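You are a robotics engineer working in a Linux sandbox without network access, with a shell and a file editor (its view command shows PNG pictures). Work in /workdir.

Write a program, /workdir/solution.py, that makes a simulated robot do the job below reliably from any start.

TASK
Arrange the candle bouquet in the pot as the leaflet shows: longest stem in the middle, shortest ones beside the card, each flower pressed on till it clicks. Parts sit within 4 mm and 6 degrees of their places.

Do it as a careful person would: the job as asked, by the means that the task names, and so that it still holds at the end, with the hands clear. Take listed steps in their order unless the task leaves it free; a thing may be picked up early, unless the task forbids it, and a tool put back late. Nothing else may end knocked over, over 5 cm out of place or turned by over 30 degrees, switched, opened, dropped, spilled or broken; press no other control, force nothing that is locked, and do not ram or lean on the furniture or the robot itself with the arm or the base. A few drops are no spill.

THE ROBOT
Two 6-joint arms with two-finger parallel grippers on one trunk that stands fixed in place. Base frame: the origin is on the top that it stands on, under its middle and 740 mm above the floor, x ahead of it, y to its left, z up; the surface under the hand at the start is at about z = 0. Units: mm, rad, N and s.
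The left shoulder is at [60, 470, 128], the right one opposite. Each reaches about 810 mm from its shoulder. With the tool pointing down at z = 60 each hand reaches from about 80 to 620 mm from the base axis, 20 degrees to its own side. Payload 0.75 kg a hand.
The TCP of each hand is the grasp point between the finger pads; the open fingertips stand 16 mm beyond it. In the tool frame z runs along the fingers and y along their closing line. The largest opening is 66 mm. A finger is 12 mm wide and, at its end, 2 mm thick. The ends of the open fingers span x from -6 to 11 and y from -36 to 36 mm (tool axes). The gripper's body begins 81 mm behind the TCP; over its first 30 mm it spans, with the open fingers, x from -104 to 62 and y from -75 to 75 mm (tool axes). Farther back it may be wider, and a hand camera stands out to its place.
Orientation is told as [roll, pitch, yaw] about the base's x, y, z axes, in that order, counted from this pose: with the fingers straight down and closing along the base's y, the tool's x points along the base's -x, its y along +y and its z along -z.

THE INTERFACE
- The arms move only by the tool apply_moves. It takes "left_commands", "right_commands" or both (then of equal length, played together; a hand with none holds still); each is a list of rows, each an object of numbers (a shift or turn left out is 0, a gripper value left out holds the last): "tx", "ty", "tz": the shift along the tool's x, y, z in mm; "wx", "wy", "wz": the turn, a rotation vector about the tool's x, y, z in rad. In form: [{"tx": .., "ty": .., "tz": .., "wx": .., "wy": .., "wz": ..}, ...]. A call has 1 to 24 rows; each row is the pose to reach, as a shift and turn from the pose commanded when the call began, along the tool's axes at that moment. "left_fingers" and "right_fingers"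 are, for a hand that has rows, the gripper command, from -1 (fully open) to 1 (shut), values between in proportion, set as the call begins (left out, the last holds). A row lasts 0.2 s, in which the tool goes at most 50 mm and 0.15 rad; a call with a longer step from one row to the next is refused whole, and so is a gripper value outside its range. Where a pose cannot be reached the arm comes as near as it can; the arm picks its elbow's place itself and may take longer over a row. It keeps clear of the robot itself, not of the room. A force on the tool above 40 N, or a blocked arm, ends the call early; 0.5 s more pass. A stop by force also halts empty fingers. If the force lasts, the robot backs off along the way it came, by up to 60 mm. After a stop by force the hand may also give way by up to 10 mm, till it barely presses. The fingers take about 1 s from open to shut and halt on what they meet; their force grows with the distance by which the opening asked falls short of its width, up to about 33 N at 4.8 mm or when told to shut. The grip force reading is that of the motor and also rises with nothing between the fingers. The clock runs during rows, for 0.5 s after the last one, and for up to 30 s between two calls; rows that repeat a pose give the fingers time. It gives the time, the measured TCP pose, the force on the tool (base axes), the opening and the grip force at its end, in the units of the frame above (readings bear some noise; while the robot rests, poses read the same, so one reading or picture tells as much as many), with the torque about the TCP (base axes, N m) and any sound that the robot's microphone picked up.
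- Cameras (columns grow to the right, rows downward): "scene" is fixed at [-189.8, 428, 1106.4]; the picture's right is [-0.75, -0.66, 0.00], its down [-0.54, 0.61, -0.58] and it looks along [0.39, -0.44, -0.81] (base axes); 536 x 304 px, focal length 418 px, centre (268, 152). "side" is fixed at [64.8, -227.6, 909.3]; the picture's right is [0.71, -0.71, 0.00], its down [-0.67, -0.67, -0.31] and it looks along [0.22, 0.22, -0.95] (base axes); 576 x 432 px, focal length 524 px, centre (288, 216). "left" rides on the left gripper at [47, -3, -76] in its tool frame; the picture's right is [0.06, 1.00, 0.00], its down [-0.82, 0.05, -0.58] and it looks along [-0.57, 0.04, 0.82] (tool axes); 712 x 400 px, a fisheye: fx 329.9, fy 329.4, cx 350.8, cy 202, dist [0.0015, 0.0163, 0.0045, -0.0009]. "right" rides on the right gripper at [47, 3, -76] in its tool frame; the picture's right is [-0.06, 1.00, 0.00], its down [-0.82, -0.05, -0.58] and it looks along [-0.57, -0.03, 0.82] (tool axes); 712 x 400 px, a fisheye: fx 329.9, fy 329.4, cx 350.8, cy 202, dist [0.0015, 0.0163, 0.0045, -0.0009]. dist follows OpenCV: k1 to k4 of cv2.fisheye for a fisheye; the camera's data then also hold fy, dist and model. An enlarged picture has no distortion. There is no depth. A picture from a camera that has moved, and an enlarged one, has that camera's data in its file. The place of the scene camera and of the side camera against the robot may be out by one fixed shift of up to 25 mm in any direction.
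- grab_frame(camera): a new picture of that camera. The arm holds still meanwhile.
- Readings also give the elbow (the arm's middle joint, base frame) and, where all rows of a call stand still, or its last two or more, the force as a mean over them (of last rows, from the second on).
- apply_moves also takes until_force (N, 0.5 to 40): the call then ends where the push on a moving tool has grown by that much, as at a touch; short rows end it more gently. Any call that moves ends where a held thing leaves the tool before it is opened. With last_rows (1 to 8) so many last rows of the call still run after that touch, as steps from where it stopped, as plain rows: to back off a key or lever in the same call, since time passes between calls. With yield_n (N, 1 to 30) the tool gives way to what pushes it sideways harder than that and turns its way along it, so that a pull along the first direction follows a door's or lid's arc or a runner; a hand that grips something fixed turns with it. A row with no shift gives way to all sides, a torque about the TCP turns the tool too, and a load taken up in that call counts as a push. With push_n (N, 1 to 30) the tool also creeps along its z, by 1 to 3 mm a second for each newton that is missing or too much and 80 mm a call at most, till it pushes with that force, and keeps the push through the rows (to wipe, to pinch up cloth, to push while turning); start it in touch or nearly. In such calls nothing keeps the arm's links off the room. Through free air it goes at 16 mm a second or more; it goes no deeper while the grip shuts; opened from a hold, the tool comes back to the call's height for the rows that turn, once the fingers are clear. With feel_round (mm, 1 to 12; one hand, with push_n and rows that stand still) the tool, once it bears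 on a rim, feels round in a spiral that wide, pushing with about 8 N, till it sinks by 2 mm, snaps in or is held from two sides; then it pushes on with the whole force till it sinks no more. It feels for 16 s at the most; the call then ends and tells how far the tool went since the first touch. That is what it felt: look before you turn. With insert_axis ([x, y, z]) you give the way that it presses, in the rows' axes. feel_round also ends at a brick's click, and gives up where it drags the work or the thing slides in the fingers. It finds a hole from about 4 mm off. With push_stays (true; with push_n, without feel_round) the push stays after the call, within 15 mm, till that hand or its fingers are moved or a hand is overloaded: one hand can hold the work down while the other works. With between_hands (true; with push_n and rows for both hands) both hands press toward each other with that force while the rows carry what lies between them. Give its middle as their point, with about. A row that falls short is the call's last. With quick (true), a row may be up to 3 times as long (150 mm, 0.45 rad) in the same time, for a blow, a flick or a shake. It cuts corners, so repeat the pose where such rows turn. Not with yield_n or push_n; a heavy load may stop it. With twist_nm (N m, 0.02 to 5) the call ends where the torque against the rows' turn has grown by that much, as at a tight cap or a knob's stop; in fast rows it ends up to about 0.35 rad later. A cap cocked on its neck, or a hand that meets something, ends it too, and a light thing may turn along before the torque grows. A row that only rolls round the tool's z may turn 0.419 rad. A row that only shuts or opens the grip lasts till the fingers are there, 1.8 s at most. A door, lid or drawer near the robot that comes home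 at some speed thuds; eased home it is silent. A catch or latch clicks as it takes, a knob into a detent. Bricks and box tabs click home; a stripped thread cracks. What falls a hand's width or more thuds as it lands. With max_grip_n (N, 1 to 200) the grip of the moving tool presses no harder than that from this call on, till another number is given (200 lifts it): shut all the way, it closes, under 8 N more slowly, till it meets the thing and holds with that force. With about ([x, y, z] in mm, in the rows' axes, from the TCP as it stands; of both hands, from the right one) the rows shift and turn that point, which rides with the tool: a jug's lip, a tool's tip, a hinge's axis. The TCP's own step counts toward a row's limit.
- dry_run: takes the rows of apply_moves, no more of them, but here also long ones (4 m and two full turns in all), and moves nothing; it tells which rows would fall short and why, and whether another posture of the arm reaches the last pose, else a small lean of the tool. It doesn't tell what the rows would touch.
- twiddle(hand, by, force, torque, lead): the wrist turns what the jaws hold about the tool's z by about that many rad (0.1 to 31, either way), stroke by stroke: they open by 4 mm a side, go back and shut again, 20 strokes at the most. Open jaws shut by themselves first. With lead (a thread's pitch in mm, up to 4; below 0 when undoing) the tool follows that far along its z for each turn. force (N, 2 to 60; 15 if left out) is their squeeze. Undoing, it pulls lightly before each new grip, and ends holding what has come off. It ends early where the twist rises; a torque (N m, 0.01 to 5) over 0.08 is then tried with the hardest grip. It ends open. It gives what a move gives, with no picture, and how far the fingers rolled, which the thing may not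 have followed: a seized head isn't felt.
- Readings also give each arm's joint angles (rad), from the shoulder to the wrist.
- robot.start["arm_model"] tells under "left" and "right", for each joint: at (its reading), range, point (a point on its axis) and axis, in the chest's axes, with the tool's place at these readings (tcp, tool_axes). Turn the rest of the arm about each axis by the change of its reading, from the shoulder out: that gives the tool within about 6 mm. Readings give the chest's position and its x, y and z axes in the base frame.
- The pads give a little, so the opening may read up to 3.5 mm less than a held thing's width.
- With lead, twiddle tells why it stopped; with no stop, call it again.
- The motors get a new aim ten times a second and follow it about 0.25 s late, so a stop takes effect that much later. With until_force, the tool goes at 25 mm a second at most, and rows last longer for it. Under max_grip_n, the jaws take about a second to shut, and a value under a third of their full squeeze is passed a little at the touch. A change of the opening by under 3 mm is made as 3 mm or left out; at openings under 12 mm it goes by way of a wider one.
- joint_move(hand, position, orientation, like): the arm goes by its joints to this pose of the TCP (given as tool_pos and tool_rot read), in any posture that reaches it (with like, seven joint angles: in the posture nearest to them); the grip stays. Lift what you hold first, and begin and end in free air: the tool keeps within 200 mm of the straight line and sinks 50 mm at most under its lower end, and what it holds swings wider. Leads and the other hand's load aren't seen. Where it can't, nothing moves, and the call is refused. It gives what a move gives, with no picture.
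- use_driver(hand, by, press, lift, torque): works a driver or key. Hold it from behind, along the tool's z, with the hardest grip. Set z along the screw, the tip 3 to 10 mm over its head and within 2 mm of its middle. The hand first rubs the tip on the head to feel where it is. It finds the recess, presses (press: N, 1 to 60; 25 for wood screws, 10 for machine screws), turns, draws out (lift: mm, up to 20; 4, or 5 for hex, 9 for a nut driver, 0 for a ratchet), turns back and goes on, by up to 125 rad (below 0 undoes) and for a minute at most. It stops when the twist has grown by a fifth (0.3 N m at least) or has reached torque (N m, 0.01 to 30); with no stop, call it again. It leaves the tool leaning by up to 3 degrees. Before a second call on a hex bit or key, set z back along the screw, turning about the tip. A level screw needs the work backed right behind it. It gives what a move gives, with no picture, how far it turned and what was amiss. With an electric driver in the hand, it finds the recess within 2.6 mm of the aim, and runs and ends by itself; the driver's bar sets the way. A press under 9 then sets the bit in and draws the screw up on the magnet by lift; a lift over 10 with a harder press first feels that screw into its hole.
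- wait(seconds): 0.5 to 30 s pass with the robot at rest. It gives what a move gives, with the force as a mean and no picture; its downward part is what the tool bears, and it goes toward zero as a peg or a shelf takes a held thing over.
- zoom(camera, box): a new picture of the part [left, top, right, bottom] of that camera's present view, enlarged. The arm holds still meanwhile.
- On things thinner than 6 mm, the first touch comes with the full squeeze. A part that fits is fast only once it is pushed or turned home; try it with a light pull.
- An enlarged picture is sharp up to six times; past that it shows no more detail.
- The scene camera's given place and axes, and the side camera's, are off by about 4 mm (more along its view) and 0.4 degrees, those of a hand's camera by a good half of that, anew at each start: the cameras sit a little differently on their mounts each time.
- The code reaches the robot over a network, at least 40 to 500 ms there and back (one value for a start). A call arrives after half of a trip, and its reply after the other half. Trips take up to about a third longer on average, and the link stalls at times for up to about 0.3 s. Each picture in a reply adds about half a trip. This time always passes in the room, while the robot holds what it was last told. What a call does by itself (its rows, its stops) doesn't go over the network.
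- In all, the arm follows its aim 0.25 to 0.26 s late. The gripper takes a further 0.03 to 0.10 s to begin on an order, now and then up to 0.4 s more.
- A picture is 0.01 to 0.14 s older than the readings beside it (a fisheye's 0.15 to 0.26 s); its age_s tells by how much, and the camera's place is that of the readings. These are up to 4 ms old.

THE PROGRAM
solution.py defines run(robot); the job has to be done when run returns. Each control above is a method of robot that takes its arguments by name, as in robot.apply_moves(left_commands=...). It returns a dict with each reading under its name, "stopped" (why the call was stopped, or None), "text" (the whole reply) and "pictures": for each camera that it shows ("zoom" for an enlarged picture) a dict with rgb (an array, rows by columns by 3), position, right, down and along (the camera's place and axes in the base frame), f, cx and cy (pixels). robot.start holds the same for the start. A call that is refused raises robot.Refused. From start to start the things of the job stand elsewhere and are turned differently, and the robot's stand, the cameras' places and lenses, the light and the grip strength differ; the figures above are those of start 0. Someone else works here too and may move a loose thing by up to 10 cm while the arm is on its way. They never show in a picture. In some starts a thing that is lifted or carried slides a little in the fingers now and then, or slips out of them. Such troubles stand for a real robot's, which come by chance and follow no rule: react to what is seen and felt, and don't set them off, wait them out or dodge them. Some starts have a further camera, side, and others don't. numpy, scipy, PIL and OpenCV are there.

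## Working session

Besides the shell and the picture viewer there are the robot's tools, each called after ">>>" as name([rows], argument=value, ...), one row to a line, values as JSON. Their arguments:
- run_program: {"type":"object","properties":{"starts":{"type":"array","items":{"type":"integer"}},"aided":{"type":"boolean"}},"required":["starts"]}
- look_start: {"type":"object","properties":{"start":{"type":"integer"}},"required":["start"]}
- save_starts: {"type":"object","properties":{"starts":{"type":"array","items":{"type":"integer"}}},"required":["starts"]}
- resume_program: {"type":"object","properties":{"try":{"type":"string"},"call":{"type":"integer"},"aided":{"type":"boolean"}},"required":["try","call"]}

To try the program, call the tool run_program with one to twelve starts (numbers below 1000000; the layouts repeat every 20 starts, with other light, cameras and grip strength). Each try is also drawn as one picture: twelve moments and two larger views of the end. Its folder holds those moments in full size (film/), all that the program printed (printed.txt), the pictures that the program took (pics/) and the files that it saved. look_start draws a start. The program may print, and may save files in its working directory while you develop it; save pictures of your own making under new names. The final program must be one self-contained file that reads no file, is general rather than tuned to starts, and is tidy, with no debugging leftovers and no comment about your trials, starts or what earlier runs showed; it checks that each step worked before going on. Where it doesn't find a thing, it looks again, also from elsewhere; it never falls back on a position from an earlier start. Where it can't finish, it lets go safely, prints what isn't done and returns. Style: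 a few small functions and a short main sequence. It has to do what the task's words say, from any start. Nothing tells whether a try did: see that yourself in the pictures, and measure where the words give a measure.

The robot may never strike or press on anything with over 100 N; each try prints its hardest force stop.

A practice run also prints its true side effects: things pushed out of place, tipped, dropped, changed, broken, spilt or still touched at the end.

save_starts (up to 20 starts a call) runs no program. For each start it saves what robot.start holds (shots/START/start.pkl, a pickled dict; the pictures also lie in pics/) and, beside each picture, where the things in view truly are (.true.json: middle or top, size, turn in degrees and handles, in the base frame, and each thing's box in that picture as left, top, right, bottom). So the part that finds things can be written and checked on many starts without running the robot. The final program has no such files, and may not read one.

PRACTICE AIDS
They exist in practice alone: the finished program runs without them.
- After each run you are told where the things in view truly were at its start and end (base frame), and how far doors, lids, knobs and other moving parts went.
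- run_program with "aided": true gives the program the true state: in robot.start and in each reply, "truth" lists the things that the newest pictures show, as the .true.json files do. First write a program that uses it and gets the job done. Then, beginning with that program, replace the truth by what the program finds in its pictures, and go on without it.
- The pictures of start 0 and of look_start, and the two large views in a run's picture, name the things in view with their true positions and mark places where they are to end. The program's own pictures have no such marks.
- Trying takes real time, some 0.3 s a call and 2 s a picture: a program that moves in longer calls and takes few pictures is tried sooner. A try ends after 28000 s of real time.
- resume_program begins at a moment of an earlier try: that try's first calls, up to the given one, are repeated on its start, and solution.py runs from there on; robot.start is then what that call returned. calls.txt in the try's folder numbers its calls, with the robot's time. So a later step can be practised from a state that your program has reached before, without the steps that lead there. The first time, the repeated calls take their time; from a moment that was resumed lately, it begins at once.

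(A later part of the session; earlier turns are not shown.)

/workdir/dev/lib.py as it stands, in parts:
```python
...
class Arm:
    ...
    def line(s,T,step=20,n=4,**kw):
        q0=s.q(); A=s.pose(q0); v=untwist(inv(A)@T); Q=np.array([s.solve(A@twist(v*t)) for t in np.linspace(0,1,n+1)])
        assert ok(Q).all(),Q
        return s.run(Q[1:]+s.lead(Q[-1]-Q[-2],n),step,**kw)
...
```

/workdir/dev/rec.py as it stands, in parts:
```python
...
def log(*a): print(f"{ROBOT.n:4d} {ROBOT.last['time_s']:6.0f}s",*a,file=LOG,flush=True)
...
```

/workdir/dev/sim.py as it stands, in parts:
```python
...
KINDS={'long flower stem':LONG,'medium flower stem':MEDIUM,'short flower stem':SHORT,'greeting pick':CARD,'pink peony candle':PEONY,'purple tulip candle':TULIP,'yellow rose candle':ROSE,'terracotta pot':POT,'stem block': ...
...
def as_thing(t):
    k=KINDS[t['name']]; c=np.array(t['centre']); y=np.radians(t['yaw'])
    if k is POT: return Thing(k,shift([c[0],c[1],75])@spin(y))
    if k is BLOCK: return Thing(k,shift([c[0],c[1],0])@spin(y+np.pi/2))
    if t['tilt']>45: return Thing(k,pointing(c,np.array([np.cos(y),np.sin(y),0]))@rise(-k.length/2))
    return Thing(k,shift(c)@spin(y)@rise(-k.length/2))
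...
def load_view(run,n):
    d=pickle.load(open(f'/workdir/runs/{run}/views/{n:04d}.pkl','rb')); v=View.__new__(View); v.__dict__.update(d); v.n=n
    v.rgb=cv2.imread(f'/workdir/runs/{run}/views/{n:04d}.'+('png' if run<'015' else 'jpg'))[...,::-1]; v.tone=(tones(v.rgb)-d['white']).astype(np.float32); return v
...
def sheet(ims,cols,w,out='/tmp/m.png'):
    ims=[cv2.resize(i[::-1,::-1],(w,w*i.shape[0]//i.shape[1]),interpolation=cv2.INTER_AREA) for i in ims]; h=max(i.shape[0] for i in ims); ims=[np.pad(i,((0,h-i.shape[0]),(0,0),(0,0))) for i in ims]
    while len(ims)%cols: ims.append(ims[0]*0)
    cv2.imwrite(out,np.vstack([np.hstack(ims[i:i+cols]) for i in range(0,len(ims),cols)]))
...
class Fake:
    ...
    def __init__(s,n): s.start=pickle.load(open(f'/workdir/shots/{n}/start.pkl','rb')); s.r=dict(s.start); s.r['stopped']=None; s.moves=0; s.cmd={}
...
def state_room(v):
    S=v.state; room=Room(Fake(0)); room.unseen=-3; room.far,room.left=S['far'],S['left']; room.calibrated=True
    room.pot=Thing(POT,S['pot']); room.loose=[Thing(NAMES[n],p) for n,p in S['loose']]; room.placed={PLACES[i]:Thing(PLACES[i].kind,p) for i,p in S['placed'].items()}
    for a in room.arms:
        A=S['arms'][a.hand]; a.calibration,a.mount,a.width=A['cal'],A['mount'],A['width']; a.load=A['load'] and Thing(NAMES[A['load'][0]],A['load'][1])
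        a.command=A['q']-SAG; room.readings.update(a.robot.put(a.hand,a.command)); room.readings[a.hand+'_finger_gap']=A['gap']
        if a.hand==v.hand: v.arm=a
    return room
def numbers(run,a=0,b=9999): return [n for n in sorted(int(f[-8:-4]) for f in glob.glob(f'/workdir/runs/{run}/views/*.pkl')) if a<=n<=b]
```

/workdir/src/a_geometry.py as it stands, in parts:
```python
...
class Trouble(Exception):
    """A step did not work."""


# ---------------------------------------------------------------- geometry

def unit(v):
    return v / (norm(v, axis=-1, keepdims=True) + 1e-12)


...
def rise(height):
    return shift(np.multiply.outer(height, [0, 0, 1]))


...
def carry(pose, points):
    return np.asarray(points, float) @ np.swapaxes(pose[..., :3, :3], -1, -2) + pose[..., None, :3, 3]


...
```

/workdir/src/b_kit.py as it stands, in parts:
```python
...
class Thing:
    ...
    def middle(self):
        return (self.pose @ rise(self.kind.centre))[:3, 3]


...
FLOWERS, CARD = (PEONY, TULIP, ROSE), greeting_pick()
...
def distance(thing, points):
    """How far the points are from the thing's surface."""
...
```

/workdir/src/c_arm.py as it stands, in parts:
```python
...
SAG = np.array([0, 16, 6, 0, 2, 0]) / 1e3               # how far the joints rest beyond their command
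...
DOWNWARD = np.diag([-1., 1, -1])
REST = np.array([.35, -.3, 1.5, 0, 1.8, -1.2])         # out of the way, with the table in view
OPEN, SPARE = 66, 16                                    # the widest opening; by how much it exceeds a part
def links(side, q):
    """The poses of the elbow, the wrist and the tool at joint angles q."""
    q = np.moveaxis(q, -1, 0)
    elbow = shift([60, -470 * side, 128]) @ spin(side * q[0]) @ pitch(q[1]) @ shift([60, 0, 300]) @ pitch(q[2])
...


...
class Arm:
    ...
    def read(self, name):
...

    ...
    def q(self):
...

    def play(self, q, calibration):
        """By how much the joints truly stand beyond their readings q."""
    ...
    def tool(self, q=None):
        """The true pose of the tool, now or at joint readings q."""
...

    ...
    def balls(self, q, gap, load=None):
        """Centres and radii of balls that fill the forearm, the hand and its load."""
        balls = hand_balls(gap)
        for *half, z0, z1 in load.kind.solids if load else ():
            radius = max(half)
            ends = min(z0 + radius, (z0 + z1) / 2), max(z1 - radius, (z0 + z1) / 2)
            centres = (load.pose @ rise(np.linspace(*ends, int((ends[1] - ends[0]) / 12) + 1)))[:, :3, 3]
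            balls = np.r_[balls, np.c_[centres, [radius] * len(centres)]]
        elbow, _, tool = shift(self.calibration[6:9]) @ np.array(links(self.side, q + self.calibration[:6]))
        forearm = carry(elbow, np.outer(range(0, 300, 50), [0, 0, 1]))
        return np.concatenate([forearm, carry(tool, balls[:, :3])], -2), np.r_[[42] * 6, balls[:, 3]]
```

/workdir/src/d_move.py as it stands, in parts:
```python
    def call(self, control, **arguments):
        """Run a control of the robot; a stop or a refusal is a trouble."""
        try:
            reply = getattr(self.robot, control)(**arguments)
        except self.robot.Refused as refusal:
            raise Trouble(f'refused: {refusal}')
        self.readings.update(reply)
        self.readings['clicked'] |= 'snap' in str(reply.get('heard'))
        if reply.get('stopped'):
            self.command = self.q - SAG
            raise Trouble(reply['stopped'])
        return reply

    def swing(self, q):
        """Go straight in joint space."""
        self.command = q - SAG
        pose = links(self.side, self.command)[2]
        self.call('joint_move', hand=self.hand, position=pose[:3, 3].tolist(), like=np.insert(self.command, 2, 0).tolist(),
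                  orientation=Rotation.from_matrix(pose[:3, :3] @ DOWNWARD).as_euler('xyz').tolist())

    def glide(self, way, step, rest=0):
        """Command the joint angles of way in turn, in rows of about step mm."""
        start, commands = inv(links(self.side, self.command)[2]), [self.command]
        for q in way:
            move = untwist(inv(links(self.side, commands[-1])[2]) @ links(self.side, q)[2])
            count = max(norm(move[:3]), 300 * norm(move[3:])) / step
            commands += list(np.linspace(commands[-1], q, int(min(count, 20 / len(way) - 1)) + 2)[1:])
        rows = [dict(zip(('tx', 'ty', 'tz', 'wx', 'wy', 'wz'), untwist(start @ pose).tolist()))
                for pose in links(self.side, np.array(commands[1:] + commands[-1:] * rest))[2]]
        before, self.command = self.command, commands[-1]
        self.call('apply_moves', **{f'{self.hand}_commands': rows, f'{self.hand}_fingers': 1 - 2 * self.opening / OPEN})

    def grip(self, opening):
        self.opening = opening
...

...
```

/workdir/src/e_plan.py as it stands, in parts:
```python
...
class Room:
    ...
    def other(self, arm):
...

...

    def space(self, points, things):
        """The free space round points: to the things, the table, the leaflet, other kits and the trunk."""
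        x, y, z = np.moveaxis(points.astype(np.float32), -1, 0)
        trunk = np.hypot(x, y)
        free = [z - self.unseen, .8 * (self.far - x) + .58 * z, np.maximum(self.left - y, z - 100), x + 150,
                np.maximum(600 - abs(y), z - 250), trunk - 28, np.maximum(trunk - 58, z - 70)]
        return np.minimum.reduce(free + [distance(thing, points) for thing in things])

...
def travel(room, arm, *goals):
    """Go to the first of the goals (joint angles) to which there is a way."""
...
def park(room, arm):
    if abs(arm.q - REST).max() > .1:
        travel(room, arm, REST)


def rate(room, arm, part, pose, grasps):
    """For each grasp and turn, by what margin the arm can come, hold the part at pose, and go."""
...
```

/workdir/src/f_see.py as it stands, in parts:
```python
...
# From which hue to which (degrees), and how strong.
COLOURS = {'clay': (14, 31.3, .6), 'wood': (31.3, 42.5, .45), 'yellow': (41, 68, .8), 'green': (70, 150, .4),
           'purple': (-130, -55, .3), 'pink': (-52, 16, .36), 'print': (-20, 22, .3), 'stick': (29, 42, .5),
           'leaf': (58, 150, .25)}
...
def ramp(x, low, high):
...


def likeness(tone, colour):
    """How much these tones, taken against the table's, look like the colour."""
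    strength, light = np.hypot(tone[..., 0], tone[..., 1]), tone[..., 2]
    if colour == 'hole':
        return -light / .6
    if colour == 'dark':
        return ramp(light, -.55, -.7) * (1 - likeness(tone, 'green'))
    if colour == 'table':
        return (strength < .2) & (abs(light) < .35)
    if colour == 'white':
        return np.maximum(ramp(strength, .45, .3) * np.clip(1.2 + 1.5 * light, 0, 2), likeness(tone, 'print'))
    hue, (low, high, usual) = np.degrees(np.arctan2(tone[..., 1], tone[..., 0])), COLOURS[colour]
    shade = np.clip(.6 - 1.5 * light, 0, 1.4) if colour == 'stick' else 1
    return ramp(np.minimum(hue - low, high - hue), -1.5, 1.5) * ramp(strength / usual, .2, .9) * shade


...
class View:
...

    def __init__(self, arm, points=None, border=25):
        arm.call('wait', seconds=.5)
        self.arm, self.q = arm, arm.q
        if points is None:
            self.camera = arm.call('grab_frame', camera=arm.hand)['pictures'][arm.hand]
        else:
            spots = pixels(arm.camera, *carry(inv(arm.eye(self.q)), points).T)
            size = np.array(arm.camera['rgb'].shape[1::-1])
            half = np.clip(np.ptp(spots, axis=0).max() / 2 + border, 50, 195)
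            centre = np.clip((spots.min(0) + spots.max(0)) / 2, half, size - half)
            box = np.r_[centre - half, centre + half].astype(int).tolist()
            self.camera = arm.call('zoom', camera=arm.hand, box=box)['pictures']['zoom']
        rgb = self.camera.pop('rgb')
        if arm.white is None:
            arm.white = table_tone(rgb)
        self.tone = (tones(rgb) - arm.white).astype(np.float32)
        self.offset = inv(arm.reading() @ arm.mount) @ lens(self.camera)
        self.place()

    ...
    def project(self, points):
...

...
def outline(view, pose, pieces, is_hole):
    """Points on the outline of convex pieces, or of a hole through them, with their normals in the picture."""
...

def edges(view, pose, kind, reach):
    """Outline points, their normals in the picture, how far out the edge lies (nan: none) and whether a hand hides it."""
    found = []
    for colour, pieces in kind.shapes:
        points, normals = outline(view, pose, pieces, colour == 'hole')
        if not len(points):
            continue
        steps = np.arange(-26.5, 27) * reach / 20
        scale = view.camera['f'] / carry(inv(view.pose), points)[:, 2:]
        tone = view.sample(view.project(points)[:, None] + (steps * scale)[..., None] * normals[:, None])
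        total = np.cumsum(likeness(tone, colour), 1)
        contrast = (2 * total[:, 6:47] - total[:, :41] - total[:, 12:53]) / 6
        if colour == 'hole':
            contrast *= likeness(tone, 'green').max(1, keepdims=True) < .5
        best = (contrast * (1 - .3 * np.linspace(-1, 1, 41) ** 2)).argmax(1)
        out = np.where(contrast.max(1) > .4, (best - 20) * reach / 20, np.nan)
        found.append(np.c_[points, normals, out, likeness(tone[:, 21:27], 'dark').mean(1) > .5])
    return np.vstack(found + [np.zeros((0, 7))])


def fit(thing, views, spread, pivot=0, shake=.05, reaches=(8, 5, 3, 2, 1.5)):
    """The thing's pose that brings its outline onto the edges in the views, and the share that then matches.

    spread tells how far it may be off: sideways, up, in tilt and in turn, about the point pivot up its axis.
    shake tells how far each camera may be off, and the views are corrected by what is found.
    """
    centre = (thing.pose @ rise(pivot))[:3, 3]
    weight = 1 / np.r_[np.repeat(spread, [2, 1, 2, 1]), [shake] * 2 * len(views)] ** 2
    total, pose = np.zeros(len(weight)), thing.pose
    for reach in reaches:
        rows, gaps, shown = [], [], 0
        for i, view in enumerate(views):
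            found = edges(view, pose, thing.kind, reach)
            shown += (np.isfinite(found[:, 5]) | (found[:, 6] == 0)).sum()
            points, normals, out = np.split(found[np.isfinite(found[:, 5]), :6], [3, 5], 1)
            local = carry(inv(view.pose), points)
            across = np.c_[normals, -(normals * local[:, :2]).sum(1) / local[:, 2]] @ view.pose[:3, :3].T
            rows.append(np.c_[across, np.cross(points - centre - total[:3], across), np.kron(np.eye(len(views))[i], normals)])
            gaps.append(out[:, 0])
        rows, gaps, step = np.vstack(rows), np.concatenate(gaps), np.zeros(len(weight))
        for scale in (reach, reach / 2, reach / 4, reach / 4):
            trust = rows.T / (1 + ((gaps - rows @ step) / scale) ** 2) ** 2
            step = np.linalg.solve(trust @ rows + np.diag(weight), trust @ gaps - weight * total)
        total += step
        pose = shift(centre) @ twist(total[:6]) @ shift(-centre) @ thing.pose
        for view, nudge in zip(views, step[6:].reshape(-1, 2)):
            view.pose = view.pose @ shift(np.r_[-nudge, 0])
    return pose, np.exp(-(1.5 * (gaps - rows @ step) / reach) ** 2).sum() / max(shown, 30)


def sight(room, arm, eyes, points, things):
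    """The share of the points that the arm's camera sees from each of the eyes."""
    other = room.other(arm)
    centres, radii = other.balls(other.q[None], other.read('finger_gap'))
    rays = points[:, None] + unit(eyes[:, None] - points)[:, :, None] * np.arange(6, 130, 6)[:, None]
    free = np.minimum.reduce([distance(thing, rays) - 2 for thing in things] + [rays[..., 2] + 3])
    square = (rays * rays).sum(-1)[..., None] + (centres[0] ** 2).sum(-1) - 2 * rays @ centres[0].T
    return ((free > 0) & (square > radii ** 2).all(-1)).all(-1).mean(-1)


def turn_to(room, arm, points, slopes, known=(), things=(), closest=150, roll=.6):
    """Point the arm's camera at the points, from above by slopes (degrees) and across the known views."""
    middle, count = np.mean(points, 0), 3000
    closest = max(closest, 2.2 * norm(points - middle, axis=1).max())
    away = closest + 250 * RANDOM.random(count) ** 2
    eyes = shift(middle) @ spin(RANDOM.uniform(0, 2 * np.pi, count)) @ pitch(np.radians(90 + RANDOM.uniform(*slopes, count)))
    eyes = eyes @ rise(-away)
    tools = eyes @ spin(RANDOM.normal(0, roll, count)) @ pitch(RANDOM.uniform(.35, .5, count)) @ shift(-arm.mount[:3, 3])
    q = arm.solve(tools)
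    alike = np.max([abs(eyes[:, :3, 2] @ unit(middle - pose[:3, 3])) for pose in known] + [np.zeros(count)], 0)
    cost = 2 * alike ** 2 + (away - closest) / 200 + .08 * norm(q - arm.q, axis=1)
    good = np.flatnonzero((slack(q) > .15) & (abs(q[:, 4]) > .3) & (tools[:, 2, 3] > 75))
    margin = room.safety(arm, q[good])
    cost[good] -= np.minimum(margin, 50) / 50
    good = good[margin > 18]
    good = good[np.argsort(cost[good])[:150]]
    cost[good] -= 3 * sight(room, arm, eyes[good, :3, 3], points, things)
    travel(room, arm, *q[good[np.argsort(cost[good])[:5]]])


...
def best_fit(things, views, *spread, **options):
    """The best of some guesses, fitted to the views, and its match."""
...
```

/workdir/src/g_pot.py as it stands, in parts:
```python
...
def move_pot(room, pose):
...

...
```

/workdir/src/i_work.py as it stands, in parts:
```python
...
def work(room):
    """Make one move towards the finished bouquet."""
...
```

```bash
cd /workdir
cat > /tmp/a.py <<'E'
exec(open('/workdir/dev/sim.py').read())
for run in ('015_start3','015_start5','015_start10'):
    last=None
    for n in numbers(run):
        d=pickle.load(open(f'/workdir/runs/{run}/views/{n:04d}.pkl','rb'))
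        T={t['name']:t for t in d['truth'] or []}
        if 'pink peony candle' in T and 'terracotta pot' in T and T['pink peony candle']['centre'][2]>200:
            p=as_thing(T['terracotta pot']); c=carry(inv(p.pose),[T['pink peony candle']['centre']])[0]-[0,4,140.5]
            s=(tuple(c.round(1)),T['pink peony candle']['tilt'])
            if s!=last: print(run,n,c,T['pink peony candle']['tilt'],T.get('long flower stem',{}).get('tilt'))
            last=s
print(T['terracotta pot'])
E
python3 /tmp/a.py; ls runs/015_start3; ls runs/015_start3/film | head -20
```

```text
015_start3 627 [ 0.  -4.  33.5] 0 0
015_start3 631 [ 0.  -3.  33.5] 0 0
015_start3 639 [ 2.2  1.9 13.5] 4 0
015_start3 644 [ 2.2  0.9 14.5] 4 0
015_start3 652 [ 1.1 -1.  14.5] 6 0
015_start3 657 [ 1.1 -1.  15.5] 6 0
015_start3 684 [ 3.1 -2.1 -0.5] 1 1
015_start5 498 [ 1.1 -0.  34.5] 1 0
015_start5 503 [ 0.1 -0.  33.5] 1 0
015_start5 511 [-0.9  0.  13.5] 2 0
015_start5 515 [ 0.1 -0.  14.5] 2 0
015_start5 521 [ 1.1 -0.  13.5] 2 0
015_start5 524 [ 1.1 -0.  14.5] 2 0
015_start5 530 [ 1.1 -1.  13.5] 7 0
015_start5 534 [ 1.1 -1.  14.5] 7 0
015_start5 540 [ 1.1 -1.  13.5] 3 0
015_start5 545 [ 2.1 -1.1 15.5] 4 0
015_start5 552 [410.6 -79.4 121.5] 30 0
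015_start5 555 [411.6 -80.4 121.5] 31 0
015_start5 567 [411.5 -81.4 121.5] 31 0
015_start5 571 [283.1  22.1  75.5] 12 0
015_start5 575 [ 162.5 -134.8   82.5] 51 0
015_start5 578 [ 411.4 -172.5   73.5] 28 0
015_start5 581 [315.9  17.   89.5] 34 0
015_start5 584 [ 173.  -407.3   78.5] 34 0
015_start5 587 [ 111.2 -202.    87.5] 53 0
015_start5 591 [411.6 -79.4 121.5] 31 0
015_start5 594 [411.6 -80.4 121.5] 31 0
015_start5 600 [411.6 -80.4 122.5] 31 0
015_start5 610 [272.5 121.6  70.5] 40 0
015_start5 613 [147.5   6.9  80.5] 40 0
015_start5 616 [ 402.3 -231.2   75.5] 32 0
015_start5 619 [ 202.2 -174.2   78.5] 34 0
015_start5 623 [ 169.  -407.1   89.5] 19 0
015_start5 627 [  75.  -290.8   78.5] 41 0
015_start5 632 [ 0.  -4.  35.5] 5 0
015_start5 635 [-1.  -4.  35.5] 5 0
015_start5 640 [ 0.1 -1.  13.5] 6 0
015_start5 645 [ 1.1 -1.  15.5] 6 0
015_start5 650 [ 0.1 -0.  14.5] 5 0
015_start5 655 [ 1.1 -1.  15.5] 6 0
015_start5 659 [ 0.1 -1.  12.5] 4 0
015_start5 664 [ 0.1 -1.  14.5] 4 0
015_start5 671 [ 2.1 -0.1  9.5] 6 0
015_start5 676 [ 2.1 -0.1 10.5] 6 0
015_start5 683 [412.7 -78.4 118.5] 29 0
015_start5 686 [412.6 -79.4 118.5] 29 0
015_start5 695 [413.6 -80.5 118.5] 29 0
015_start5 702 [272.9 102.5  81.5] 33 0
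015_start5 705 [142.5 -22.   73.5] 37 0
015_start5 708 [ 336.8 -243.9   76.5] 36 0
015_start5 711 [357.1 -35.5  67.5] 24 0
015_start5 714 [ 171.8 -386.2   61.5] 25 0
015_start5 717 [  93.4 -223.4   93.5] 37 0
015_start5 721 [414.6 -79.5 114.5] 28 0
015_start5 736 [414.6 -80.5 114.5] 28 0
015_start5 740 [278.1 -35.7  74.5] 18 0
015_start5 743 [165.1  23.3  79.5] 47 0
015_start5 746 [ 160.5 -251.8   65.5] 9 0
015_start5 749 [ 359.8 -129.6   74.5] 26 0
015_start5 752 [ 260.7 -332.3   69.5] 21 0
015_start5 755 [  56.2 -258.1   70.5] 33 0
015_start5 760 [ 0.1 -1.  32.5] 8 0
015_start5 765 [-0.9  0.  32.5] 8 0
015_start5 771 [-0.9  0.  13.5] 7 0
015_start5 776 [-0.9 -1.  15.5] 7 0
015_start5 782 [ 0.1 -1.  14.5] 5 0
015_start5 787 [ 0.1 -1.  16.5] 5 0
015_start5 814 [-1.  -4.  -0.5] 2 2
015_start10 476 [ 1.2  2.  32.5] 0 0
015_start10 488 [ 2.2  0.9 12.5] 1 0
015_start10 493 [ 2.1 -0.1 14.5] 2 0
015_start10 519 [-0.8  3.  -0.5] 1 1
{'name': 'terracotta pot', 'centre': [320.0, 39.0, 38.0], 'size': [124.0, 124.0, 75.0], 'yaw': -88.0, 'tilt': 0, 'foot_top_z': [0.0, 75.0]}
calls.txt
film
film.png
log.txt
pics
printed.txt
solution.py
views
00_0s.png
01_37s.png
02_94s.png
03_136s.png
04_192s.png
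05_270s.png
06_424s.png
07_587s.png
08_726s.png
09_849s.png
10_1052s.png
11_1204s.png
```

View /workdir/start0/pics/000_side.png

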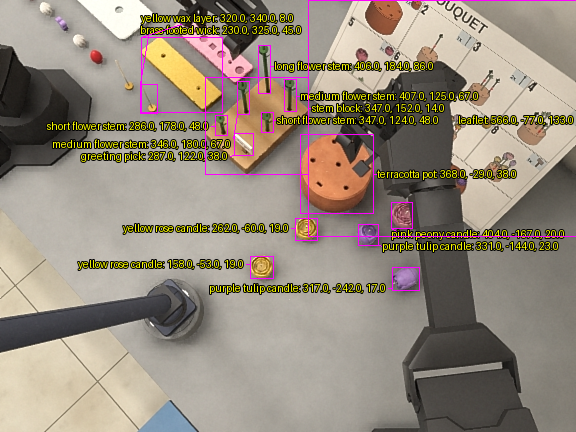

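```bash
cd /workdir && rm -rf old/src_b && cp -r src old/src_b && python3 - <<'E'
import re
def sub(f,a,b,n=1):
    s=open(f).read(); assert a in s,(f,a); open(f,'w').write(s.replace(a,b) if n==0 else s.replace(a,b,n))
f='src/d_move.py'
sub(f,'''    def swing(self, q):
        """Go straight in joint space."""
        self.command = q - SAG
        pose = links(self.side, self.command)[2]
        self.call('joint_move', hand=self.hand, position=pose[:3, 3].tolist(), like=np.insert(self.command, 2, 0).tolist(),
                  orientation=Rotation.from_matrix(pose[:3, :3] @ DOWNWARD).as_euler('xyz').tolist())
''','''    def swing(self, q, halvings=3):
        """Go straight in joint space; what the robot refuses as a whole, in halves."""
        pose = links(self.side, q - SAG)[2]
        try:
            self.call('joint_move', hand=self.hand, position=pose[:3, 3].tolist(), like=np.insert(q - SAG, 2, 0).tolist(),
                      orientation=Rotation.from_matrix(pose[:3, :3] @ DOWNWARD).as_euler('xyz').tolist())
        except Refusal:
            if not halvings:
                raise
            for goal in (self.q + q) / 2, q:
                self.swing(goal, halvings - 1)
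        self.command = q - SAG
''')
sub(f,"raise Trouble(f'refused: {refusal}')","raise Refusal(f'refused: {refusal}')")
sub(f,'''        before, self.command = self.command, commands[-1]
        self.call('apply_moves', **{f'{self.hand}_commands': rows, f'{self.hand}_fingers': 1 - 2 * self.opening / OPEN})
''','''        self.call('apply_moves', **{f'{self.hand}_commands': rows, f'{self.hand}_fingers': 1 - 2 * self.opening / OPEN})
        self.command = commands[-1]
''')
sub('src/a_geometry.py','''    """A step did not work."""
''','''    """A step did not work."""


class Refusal(Trouble):
    """The robot did not make a move."""
''')
f='src/e_plan.py'
sub(f,'''    if abs(arm.q - REST).max() > .1:
        travel(room, arm, REST)
''','''    if abs(arm.q - REST).max() > .1:
        travel(room, arm, REST)
    if not arm.load and arm.opening < OPEN:
        arm.grip(OPEN)
''')
sub(f,'''    def space(self, points, things):''','''    def held(self):
        return [Thing(arm.load.kind, arm.tool() @ arm.load.pose) for arm in self.arms if arm.load]

    def space(self, points, things):''')
f='src/f_see.py'
sub(f,"'green': (70, 150, .4),\n           'purple': (-130, -55, .3), 'pink': (-52, 16, .36),","'green': (70, 150, .4),\n           'purple': (-130, -34, .3), 'pink': (-42, 16, .36),")
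sub(f,'''    shade = np.clip''','''    if colour == 'green':       # in the pot's glow, a stem is dark olive
        low = low - 28 * ramp(light, -.5, -.9)
    shade = np.clip''')
sub(f,'''    def __init__(self, arm, points=None, border=25):
        arm.call('wait', seconds=.5)
        self.arm, self.q = arm, arm.q
''','''    def __init__(self, room, arm, points=None, border=25):
        arm.call('wait', seconds=.5)
        self.room, self.arm, self.q = room, arm, arm.q
        self.hands = np.vstack([each.body() for each in room.arms])
        self.other_tool = room.other(arm).tool()
''')
sub(f,'''def edges(view, pose, kind, reach):
    """Outline points, their normals in the picture, how far out the edge lies (nan: none) and whether a hand hides it."""
    found = []
    for colour, pieces in kind.shapes:
        points, normals = outline(view, pose, pieces, colour == 'hole')
        if not len(points):
            continue
''','''def screened(points, eyes, balls, things, colour=None):
    """Whether the points are hidden from the eyes by balls or things, or stand before a thing of their colour."""
    way, steps = unit(eyes - points)[..., None, :], np.arange(-128, 130, 5)
    rays, offsets = points[..., None, :] + way * steps[:, None], balls[:, :3] - points[..., None, :]
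    along, reach = (offsets * way).sum(-1), norm(eyes - points, axis=-1)[..., None] - balls[:, 3] - 10
    hidden = ((along > 0) & (along < reach) & ((offsets ** 2).sum(-1) - along ** 2 < (balls[:, 3] + 2.5) ** 2)).any(-1)
    for thing in things:
        hidden |= (distance(thing, rays if thing.kind.colour == colour else rays[..., steps > 3, :]) < 1).any(-1)
    return hidden


def others(room, thing):
    """All that is known in the room, but for the thing itself."""
    things = room.things() + room.held()
    alike = [other for other in things if other.kind.name == thing.kind.name]
    itself = min(alike, key=lambda other: norm(other.middle - thing.middle), default=None)
    return [other for other in things if other is not itself]


def edges(view, pose, kind, reach, things):
    """The outline points in plain sight, their normals in the picture and how far out the edge lies (nan: none)."""
    found = []
    for colour, pieces in kind.shapes:
        points, normals = outline(view, pose, pieces, colour == 'hole')
        plain = ~screened(points, view.pose[:3, 3], view.hands, things, colour)
        points, normals = points[plain], normals[plain]
        if not len(points):
            continue
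''')
sub(f,'''        if colour == 'hole':
            contrast *= likeness(tone, 'green').max(1, keepdims=True) < .5
''','')
sub(f,'''        found.append(np.c_[points, normals, out, likeness(tone[:, 21:27], 'dark').mean(1) > .5])
    return np.vstack(found + [np.zeros((0, 7))])''','''        found.append(np.c_[points, normals, out])
    return np.vstack(found + [np.zeros((0, 6))])''')
sub(f,'''    centre = (thing.pose @ rise(pivot))[:3, 3]
''','''    centre, things = (thing.pose @ rise(pivot))[:3, 3], others(views[0].room, thing)
''')
sub(f,'''            found = edges(view, pose, thing.kind, reach)
            shown += (np.isfinite(found[:, 5]) | (found[:, 6] == 0)).sum()
            points, normals, out = np.split(found[np.isfinite(found[:, 5]), :6], [3, 5], 1)
''','''            found = edges(view, pose, thing.kind, reach, things)
            shown += len(found)
            points, normals, out = np.split(found[np.isfinite(found[:, 5])], [3, 5], 1)
''')
s=open(f).read(); a=s.index('def sight('); b=s.index('def turn_to(')
s=s[:a]+'''def sight(room, arm, eyes, things):
    """From each of the eyes, the share of the things' bodies that stands out plainly."""
    shares = []
    for thing in things:
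        screens = room.other(arm).body(), others(room, thing), thing.kind.colour
        shares.append(1 - screened(carry(thing.pose, thing.kind.marks), eyes[:, None], *screens).mean(1))
    return sum(shares)


'''+s[b:]
open(f,'w').write(s)
sub('src/c_arm.py','''        return np.concatenate([forearm, carry(tool, balls[:, :3])], -2), np.r_[[42] * 6, balls[:, 3]]
''','''        return np.concatenate([forearm, carry(tool, balls[:, :3])], -2), np.r_[[42] * 6, balls[:, 3]]

    def body(self):
        """The balls (x, y, z, radius) that fill the forearm and the hand now."""
        gap = self.read('finger_gap')
        centres, radii = self.balls(self.q[None], gap)
        return np.c_[centres[0], radii]
''')
E
cat >> dev/sim.py <<'E'
def load_scene(run,ns):
    """room at the last view, and the views with their hands"""
    V=[load_view(run,n) for n in ns]
    for v in V:
        room=state_room(v); v.hands=np.vstack([a.body() for a in room.arms]); v.other_tool=room.other(v.arm).tool()
    for v in V: v.room=room; v.arm=[a for a in room.arms if a.hand==v.hand][0]
    return room,V
def overlay(v,kind,pose,reach=2,im=None):
    im=v.rgb[...,::-1].copy() if im is None else im; f=edges(v,pose,kind,reach,others(v.room,Thing(kind,pose))); uv=v.project(f[:,:3]); sc=v.camera['f']/carry(inv(v.pose),f[:,:3])[:,2]
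    for p,r,s in zip(uv,f,sc):
        cv2.circle(im,tuple(np.round(p).astype(int)),2,(0,255,0) if np.isfinite(r[5]) else (0,0,255),-1)
        if np.isfinite(r[5]): cv2.line(im,tuple(np.round(p).astype(int)),tuple(np.round(p+r[3:5]*r[5]*s).astype(int)),(0,255,255),1)
    return im
E
grep -h "best measure" runs/015_start3/log.txt | tail -12 | cut -c1-150; sed -n 1,200p src/c_arm.py | grep -n "def balls" -A 12
```

```text
 389    536s     best measure [385, 389] mediu[346.8 -19.6 163.8 y-88 t7.6](346 -20 165 y16 t8) m0.63 d [-5.5  3.5  1.7  0.6  7.6  0. ]
 399    553s     best measure [395, 399] mediu[345.9 -20.8 140.6 y-88 t0.2](345 -19 141 y16 t1) m0.61 d [ 0.  -0.5 -2.3 -0.2  0.4 -0.4]
 458    630s     best measure [454, 458] short[298.2 -91.5 146.1 y-87 t3.3](297 -92 146 y-118 t4) m0.73 d [ 2.4  4.2  3.2  2.9 -1.8  0.2]
 469    650s     best measure [464, 469] short[298.1 -97.4 122.2 y-88 t8.0](297 -93 120 y-118 t0) m0.55 d [-2.4  0.1 -0.3 -1.1  8.1 -0.1]
 479    666s     best measure [475, 479] short[295.6 -88.7 117.6 y-88 t7.3](294 -89 117 y-118 t8) m0.72 d [ 0.3  1.4 -5.1  1.4 -7.3 -0.1]
 491    688s     best measure [486, 491] short[297.5 -94.7 121.1 y-87 t1.7](296 -94 119 y-117 t1) m0.61 d [-1.2 -1.7 -1.6 -1.   1.7 -0.1]
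 552    766s     best measure [548, 552] short[295.5 -19.9 148.5 y-87 t1.2](295 -19 148 y98 t0) m0.65 d [ 1.6  1.3 -1.9  0.6 -0.1  0. ]
 563    783s     best measure [559, 563] short[293.1 -17.1 121.7 y-88 t0.3](292 -16 121 y97 t1) m0.60 d [-1.3  0.1 -3.   0.2  0.1 -0. ]
 573    800s     best measure [569, 573] short[293.5 -19.1 122.6 y-87 t1.3](292 -19 121 y98 t1) m0.56 d [-1.5 -1.3 -0.9 -1.3  0.6 -0. ]
 631    875s     best measure [627, 631] peony[314.7 -55.4 249.9 y-87 t3.3](314 -55 249 y-135 t0) m0.81 d [ 0.3 -0.  -0.7 -1.  -3.  -0.2]
 644    896s     best measure [639, 644] peony[319.7 -57.4 230.8 y-88 t1.9](318 -57 230 y-135 t4) m0.72 d [ 0.2 -0.6  0.8 -1.2 -1.2  0.2]
 657    917s     best measure [652, 657] peony[317.5 -56.2 231.1 y-88 t1.0](316 -56 231 y-135 t6) m0.75 d [ 0.  -1.2  1.8 -0.9  0.9 -0.1]
107:    def balls(self, q, gap, load=None):
108-        """Centres and radii of balls that fill the forearm, the hand and its load."""
109-        balls = hand_balls(gap)
110-        for *half, z0, z1 in load.kind.solids if load else ():
111-            radius = max(half)
112-            ends = min(z0 + radius, (z0 + z1) / 2), max(z1 - radius, (z0 + z1) / 2)
113-            centres = (load.pose @ rise(np.linspace(*ends, int((ends[1] - ends[0]) / 12) + 1)))[:, :3, 3]
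114-            balls = np.r_[balls, np.c_[centres, [radius] * len(centres)]]
115-        elbow, _, tool = shift(self.calibration[6:9]) @ np.array(links(self.side, q + self.calibration[:6]))
116-        forearm = carry(elbow, np.outer(range(0, 300, 50), [0, 0, 1]))
117-        return np.concatenate([forearm, carry(tool, balls[:, :3])], -2), np.r_[[42] * 6, balls[:, 3]]
118-
119-    def body(self):
```

```bash
cd /workdir && python3 - <<'E'
def sub(f,a,b,n=1):
    s=open(f).read(); assert a in s,(f,a); open(f,'w').write(s.replace(a,b,n))
sub('src/c_arm.py',"np.array(links(self.side, q + self.calibration[:6]))","np.array(links(self.side, q + self.play(q, self.calibration)))")
sub('src/c_arm.py',"""        gap = self.read('finger_gap')
        centres, radii = self.balls(self.q[None], gap)
""","""        centres, radii = self.balls(self.q[None], self.read('finger_gap'))
""")
E
cat > /tmp/ev.py <<'E'
exec(open('/workdir/dev/sim.py').read())
import re
def cases(runs):
    for run in runs:
        for l in open(f'/workdir/runs/{run}/log.txt'):
            m=re.search(r'best measure \[([\d, ]+)\]',l)
            if m: yield run,[int(x) for x in m.group(1).split(',')]
def prep(run,ns):
    room,V=load_scene(run,ns); arm=[a for a in room.arms if a.load][0]; load=Thing(arm.load.kind,arm.tool()@arm.load.pose)
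    if load.kind in FLOWERS:
        stem=min([t for t in room.placed.values() if t.kind not in FLOWERS],key=lambda t:norm(t.middle[:2]-load.middle[:2]))
        stem.pose,m=fit(stem,V,[3,1,.015,.001],stem.kind.length,shake=1)
    else:
        pose,m=fit(room.pot,V,[3,.01,1e-4,.02],shake=1.5); move_pot(room,pose)
    for v in V: v.pose=arm.tool()@inv(v.other_tool)@v.pose
    return room,V,arm,load,m
def tilt(t): return np.degrees(np.arccos(min(t.pose[2,2],1)))
if __name__=='__main__':
  for run,ns in cases(['015_start3','015_start5','015_start10','015_start0']):
    room,V,arm,load,m=prep(run,ns)
    if (load.kind in FLOWERS)!=(sys.argv[1]=='f'): continue
    L=[t for t in V[-1].truth if KINDS.get(t['name']) is load.kind]; t=min(L,key=lambda t:norm(np.array(t['centre'])-load.middle))
    out=[]
    for sp in ([4,4,.1,.1],):
        r,mm=best_fit([load],V,sp,inv(arm.load.pose)[2,3],reaches=(12,8,5,3,2,1.5))
        out.append('t%.1f m%.2f %s'%(tilt(r),mm,(r.pose@rise(r.kind.length/2))[:3,3]-t['centre']))
    print(run[9:],ns,load.kind.name[:4],'ref%.2f'%m,'true t%d'%t['tilt'],*out)
E
python3 /tmp/ev.py f
```

```text
3 [627, 631] peon ref0.82 true t0 t3.1 m0.51 [ 1.4 -0.1  1.1]
3 [639, 644] peon ref0.90 true t4 t2.2 m0.65 [ 1.1 -0.3  1.6]
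3 [652, 657] peon ref0.90 true t6 t1.1 m0.57 [ 0.7 -0.2  0.8]
5 [498, 503] peon ref0.82 true t1 t2.4 m0.47 [ 5.2 -5.3  1.4]
5 [511, 515] peon ref0.82 true t2 t4.9 m0.66 [ 4.9 -3.2  1.3]
5 [521, 524] peon ref0.85 true t2 t4.5 m0.65 [ 4.8 -3.6  1.5]
5 [530, 534] peon ref0.84 true t7 t2.9 m0.62 [ 4.4 -3.1  1.8]
5 [540, 545] peon ref0.79 true t4 t4.7 m0.80 [ 4.9 -5.2  0.4]
5 [632, 635] peon ref0.87 true t5 t1.0 m0.60 [ 5.  -4.1  1.7]
5 [640, 645] peon ref0.82 true t6 t1.6 m0.59 [ 4.8 -3.9  1.1]
5 [650, 655] peon ref0.82 true t6 t4.0 m0.66 [ 5.3 -4.1  1.2]
5 [659, 664] peon ref0.80 true t4 t5.7 m0.57 [ 3.  -4.1  1.3]
5 [671, 676] peon ref0.79 true t6 t3.2 m0.68 [ 3.7 -4.3  1.3]
5 [760, 765] peon ref0.83 true t8 t1.4 m0.48 [ 3.9 -5.9  0.9]
5 [771, 776] peon ref0.78 true t7 t3.1 m0.58 [ 5.  -5.1  0.6]
5 [782, 787] peon ref0.79 true t5 t1.9 m0.69 [ 4.1 -4.6  1.3]
5 [905, 909] tuli ref0.83 true t2 t3.2 m0.50 [ 3.9 -6.   0.8]
5 [915, 919] tuli ref0.84 true t3 t1.2 m0.56 [ 4.5 -4.6  0.4]
10 [476, 480] peon ref0.82 true t0 t0.7 m0.60 [-2.2 -0.2  2. ]
10 [488, 493] peon ref0.79 true t2 t3.1 m0.64 [-1.8  0.1  2.1]
10 [562, 567] tuli ref0.79 true t1 t2.5 m0.60 [ 1.7 -4.7  1.3]
10 [573, 579] tuli ref0.86 true t2 t1.6 m0.43 [ 1.5 -9.4  2.9]
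10 [584, 589] tuli ref0.83 true t2 t2.2 m0.47 [-2.2  0.2 -0. ]
```

```bash
cd /workdir && cat > /tmp/b.py <<'E'
exec(open('/tmp/ev.py').read().split("if __name__")[0])
ims=[]
for run,ns in (('015_start3',[627,631]),('015_start10',[573,579])):
    room,V,arm,load,m=prep(run,ns)
    r,mm=best_fit([load],V,[4,4,.1,.1],inv(arm.load.pose)[2,3],reaches=(12,8,5,3,2,1.5))
    for v in V:
        im=overlay(v,r.kind,r.pose,3); c=v.project(r.middle[None])[0].astype(int); h=170
        im=np.pad(im,((h,h),(h,h),(0,0)))[c[1]:c[1]+2*h,c[0]:c[0]+2*h]; ims.append(im)
    print(V[0].rgb.shape)
sheet(ims,2,500)
E
python3 /tmp/b.py
```

```text
(712, 712, 3)
(712, 712, 3)
```

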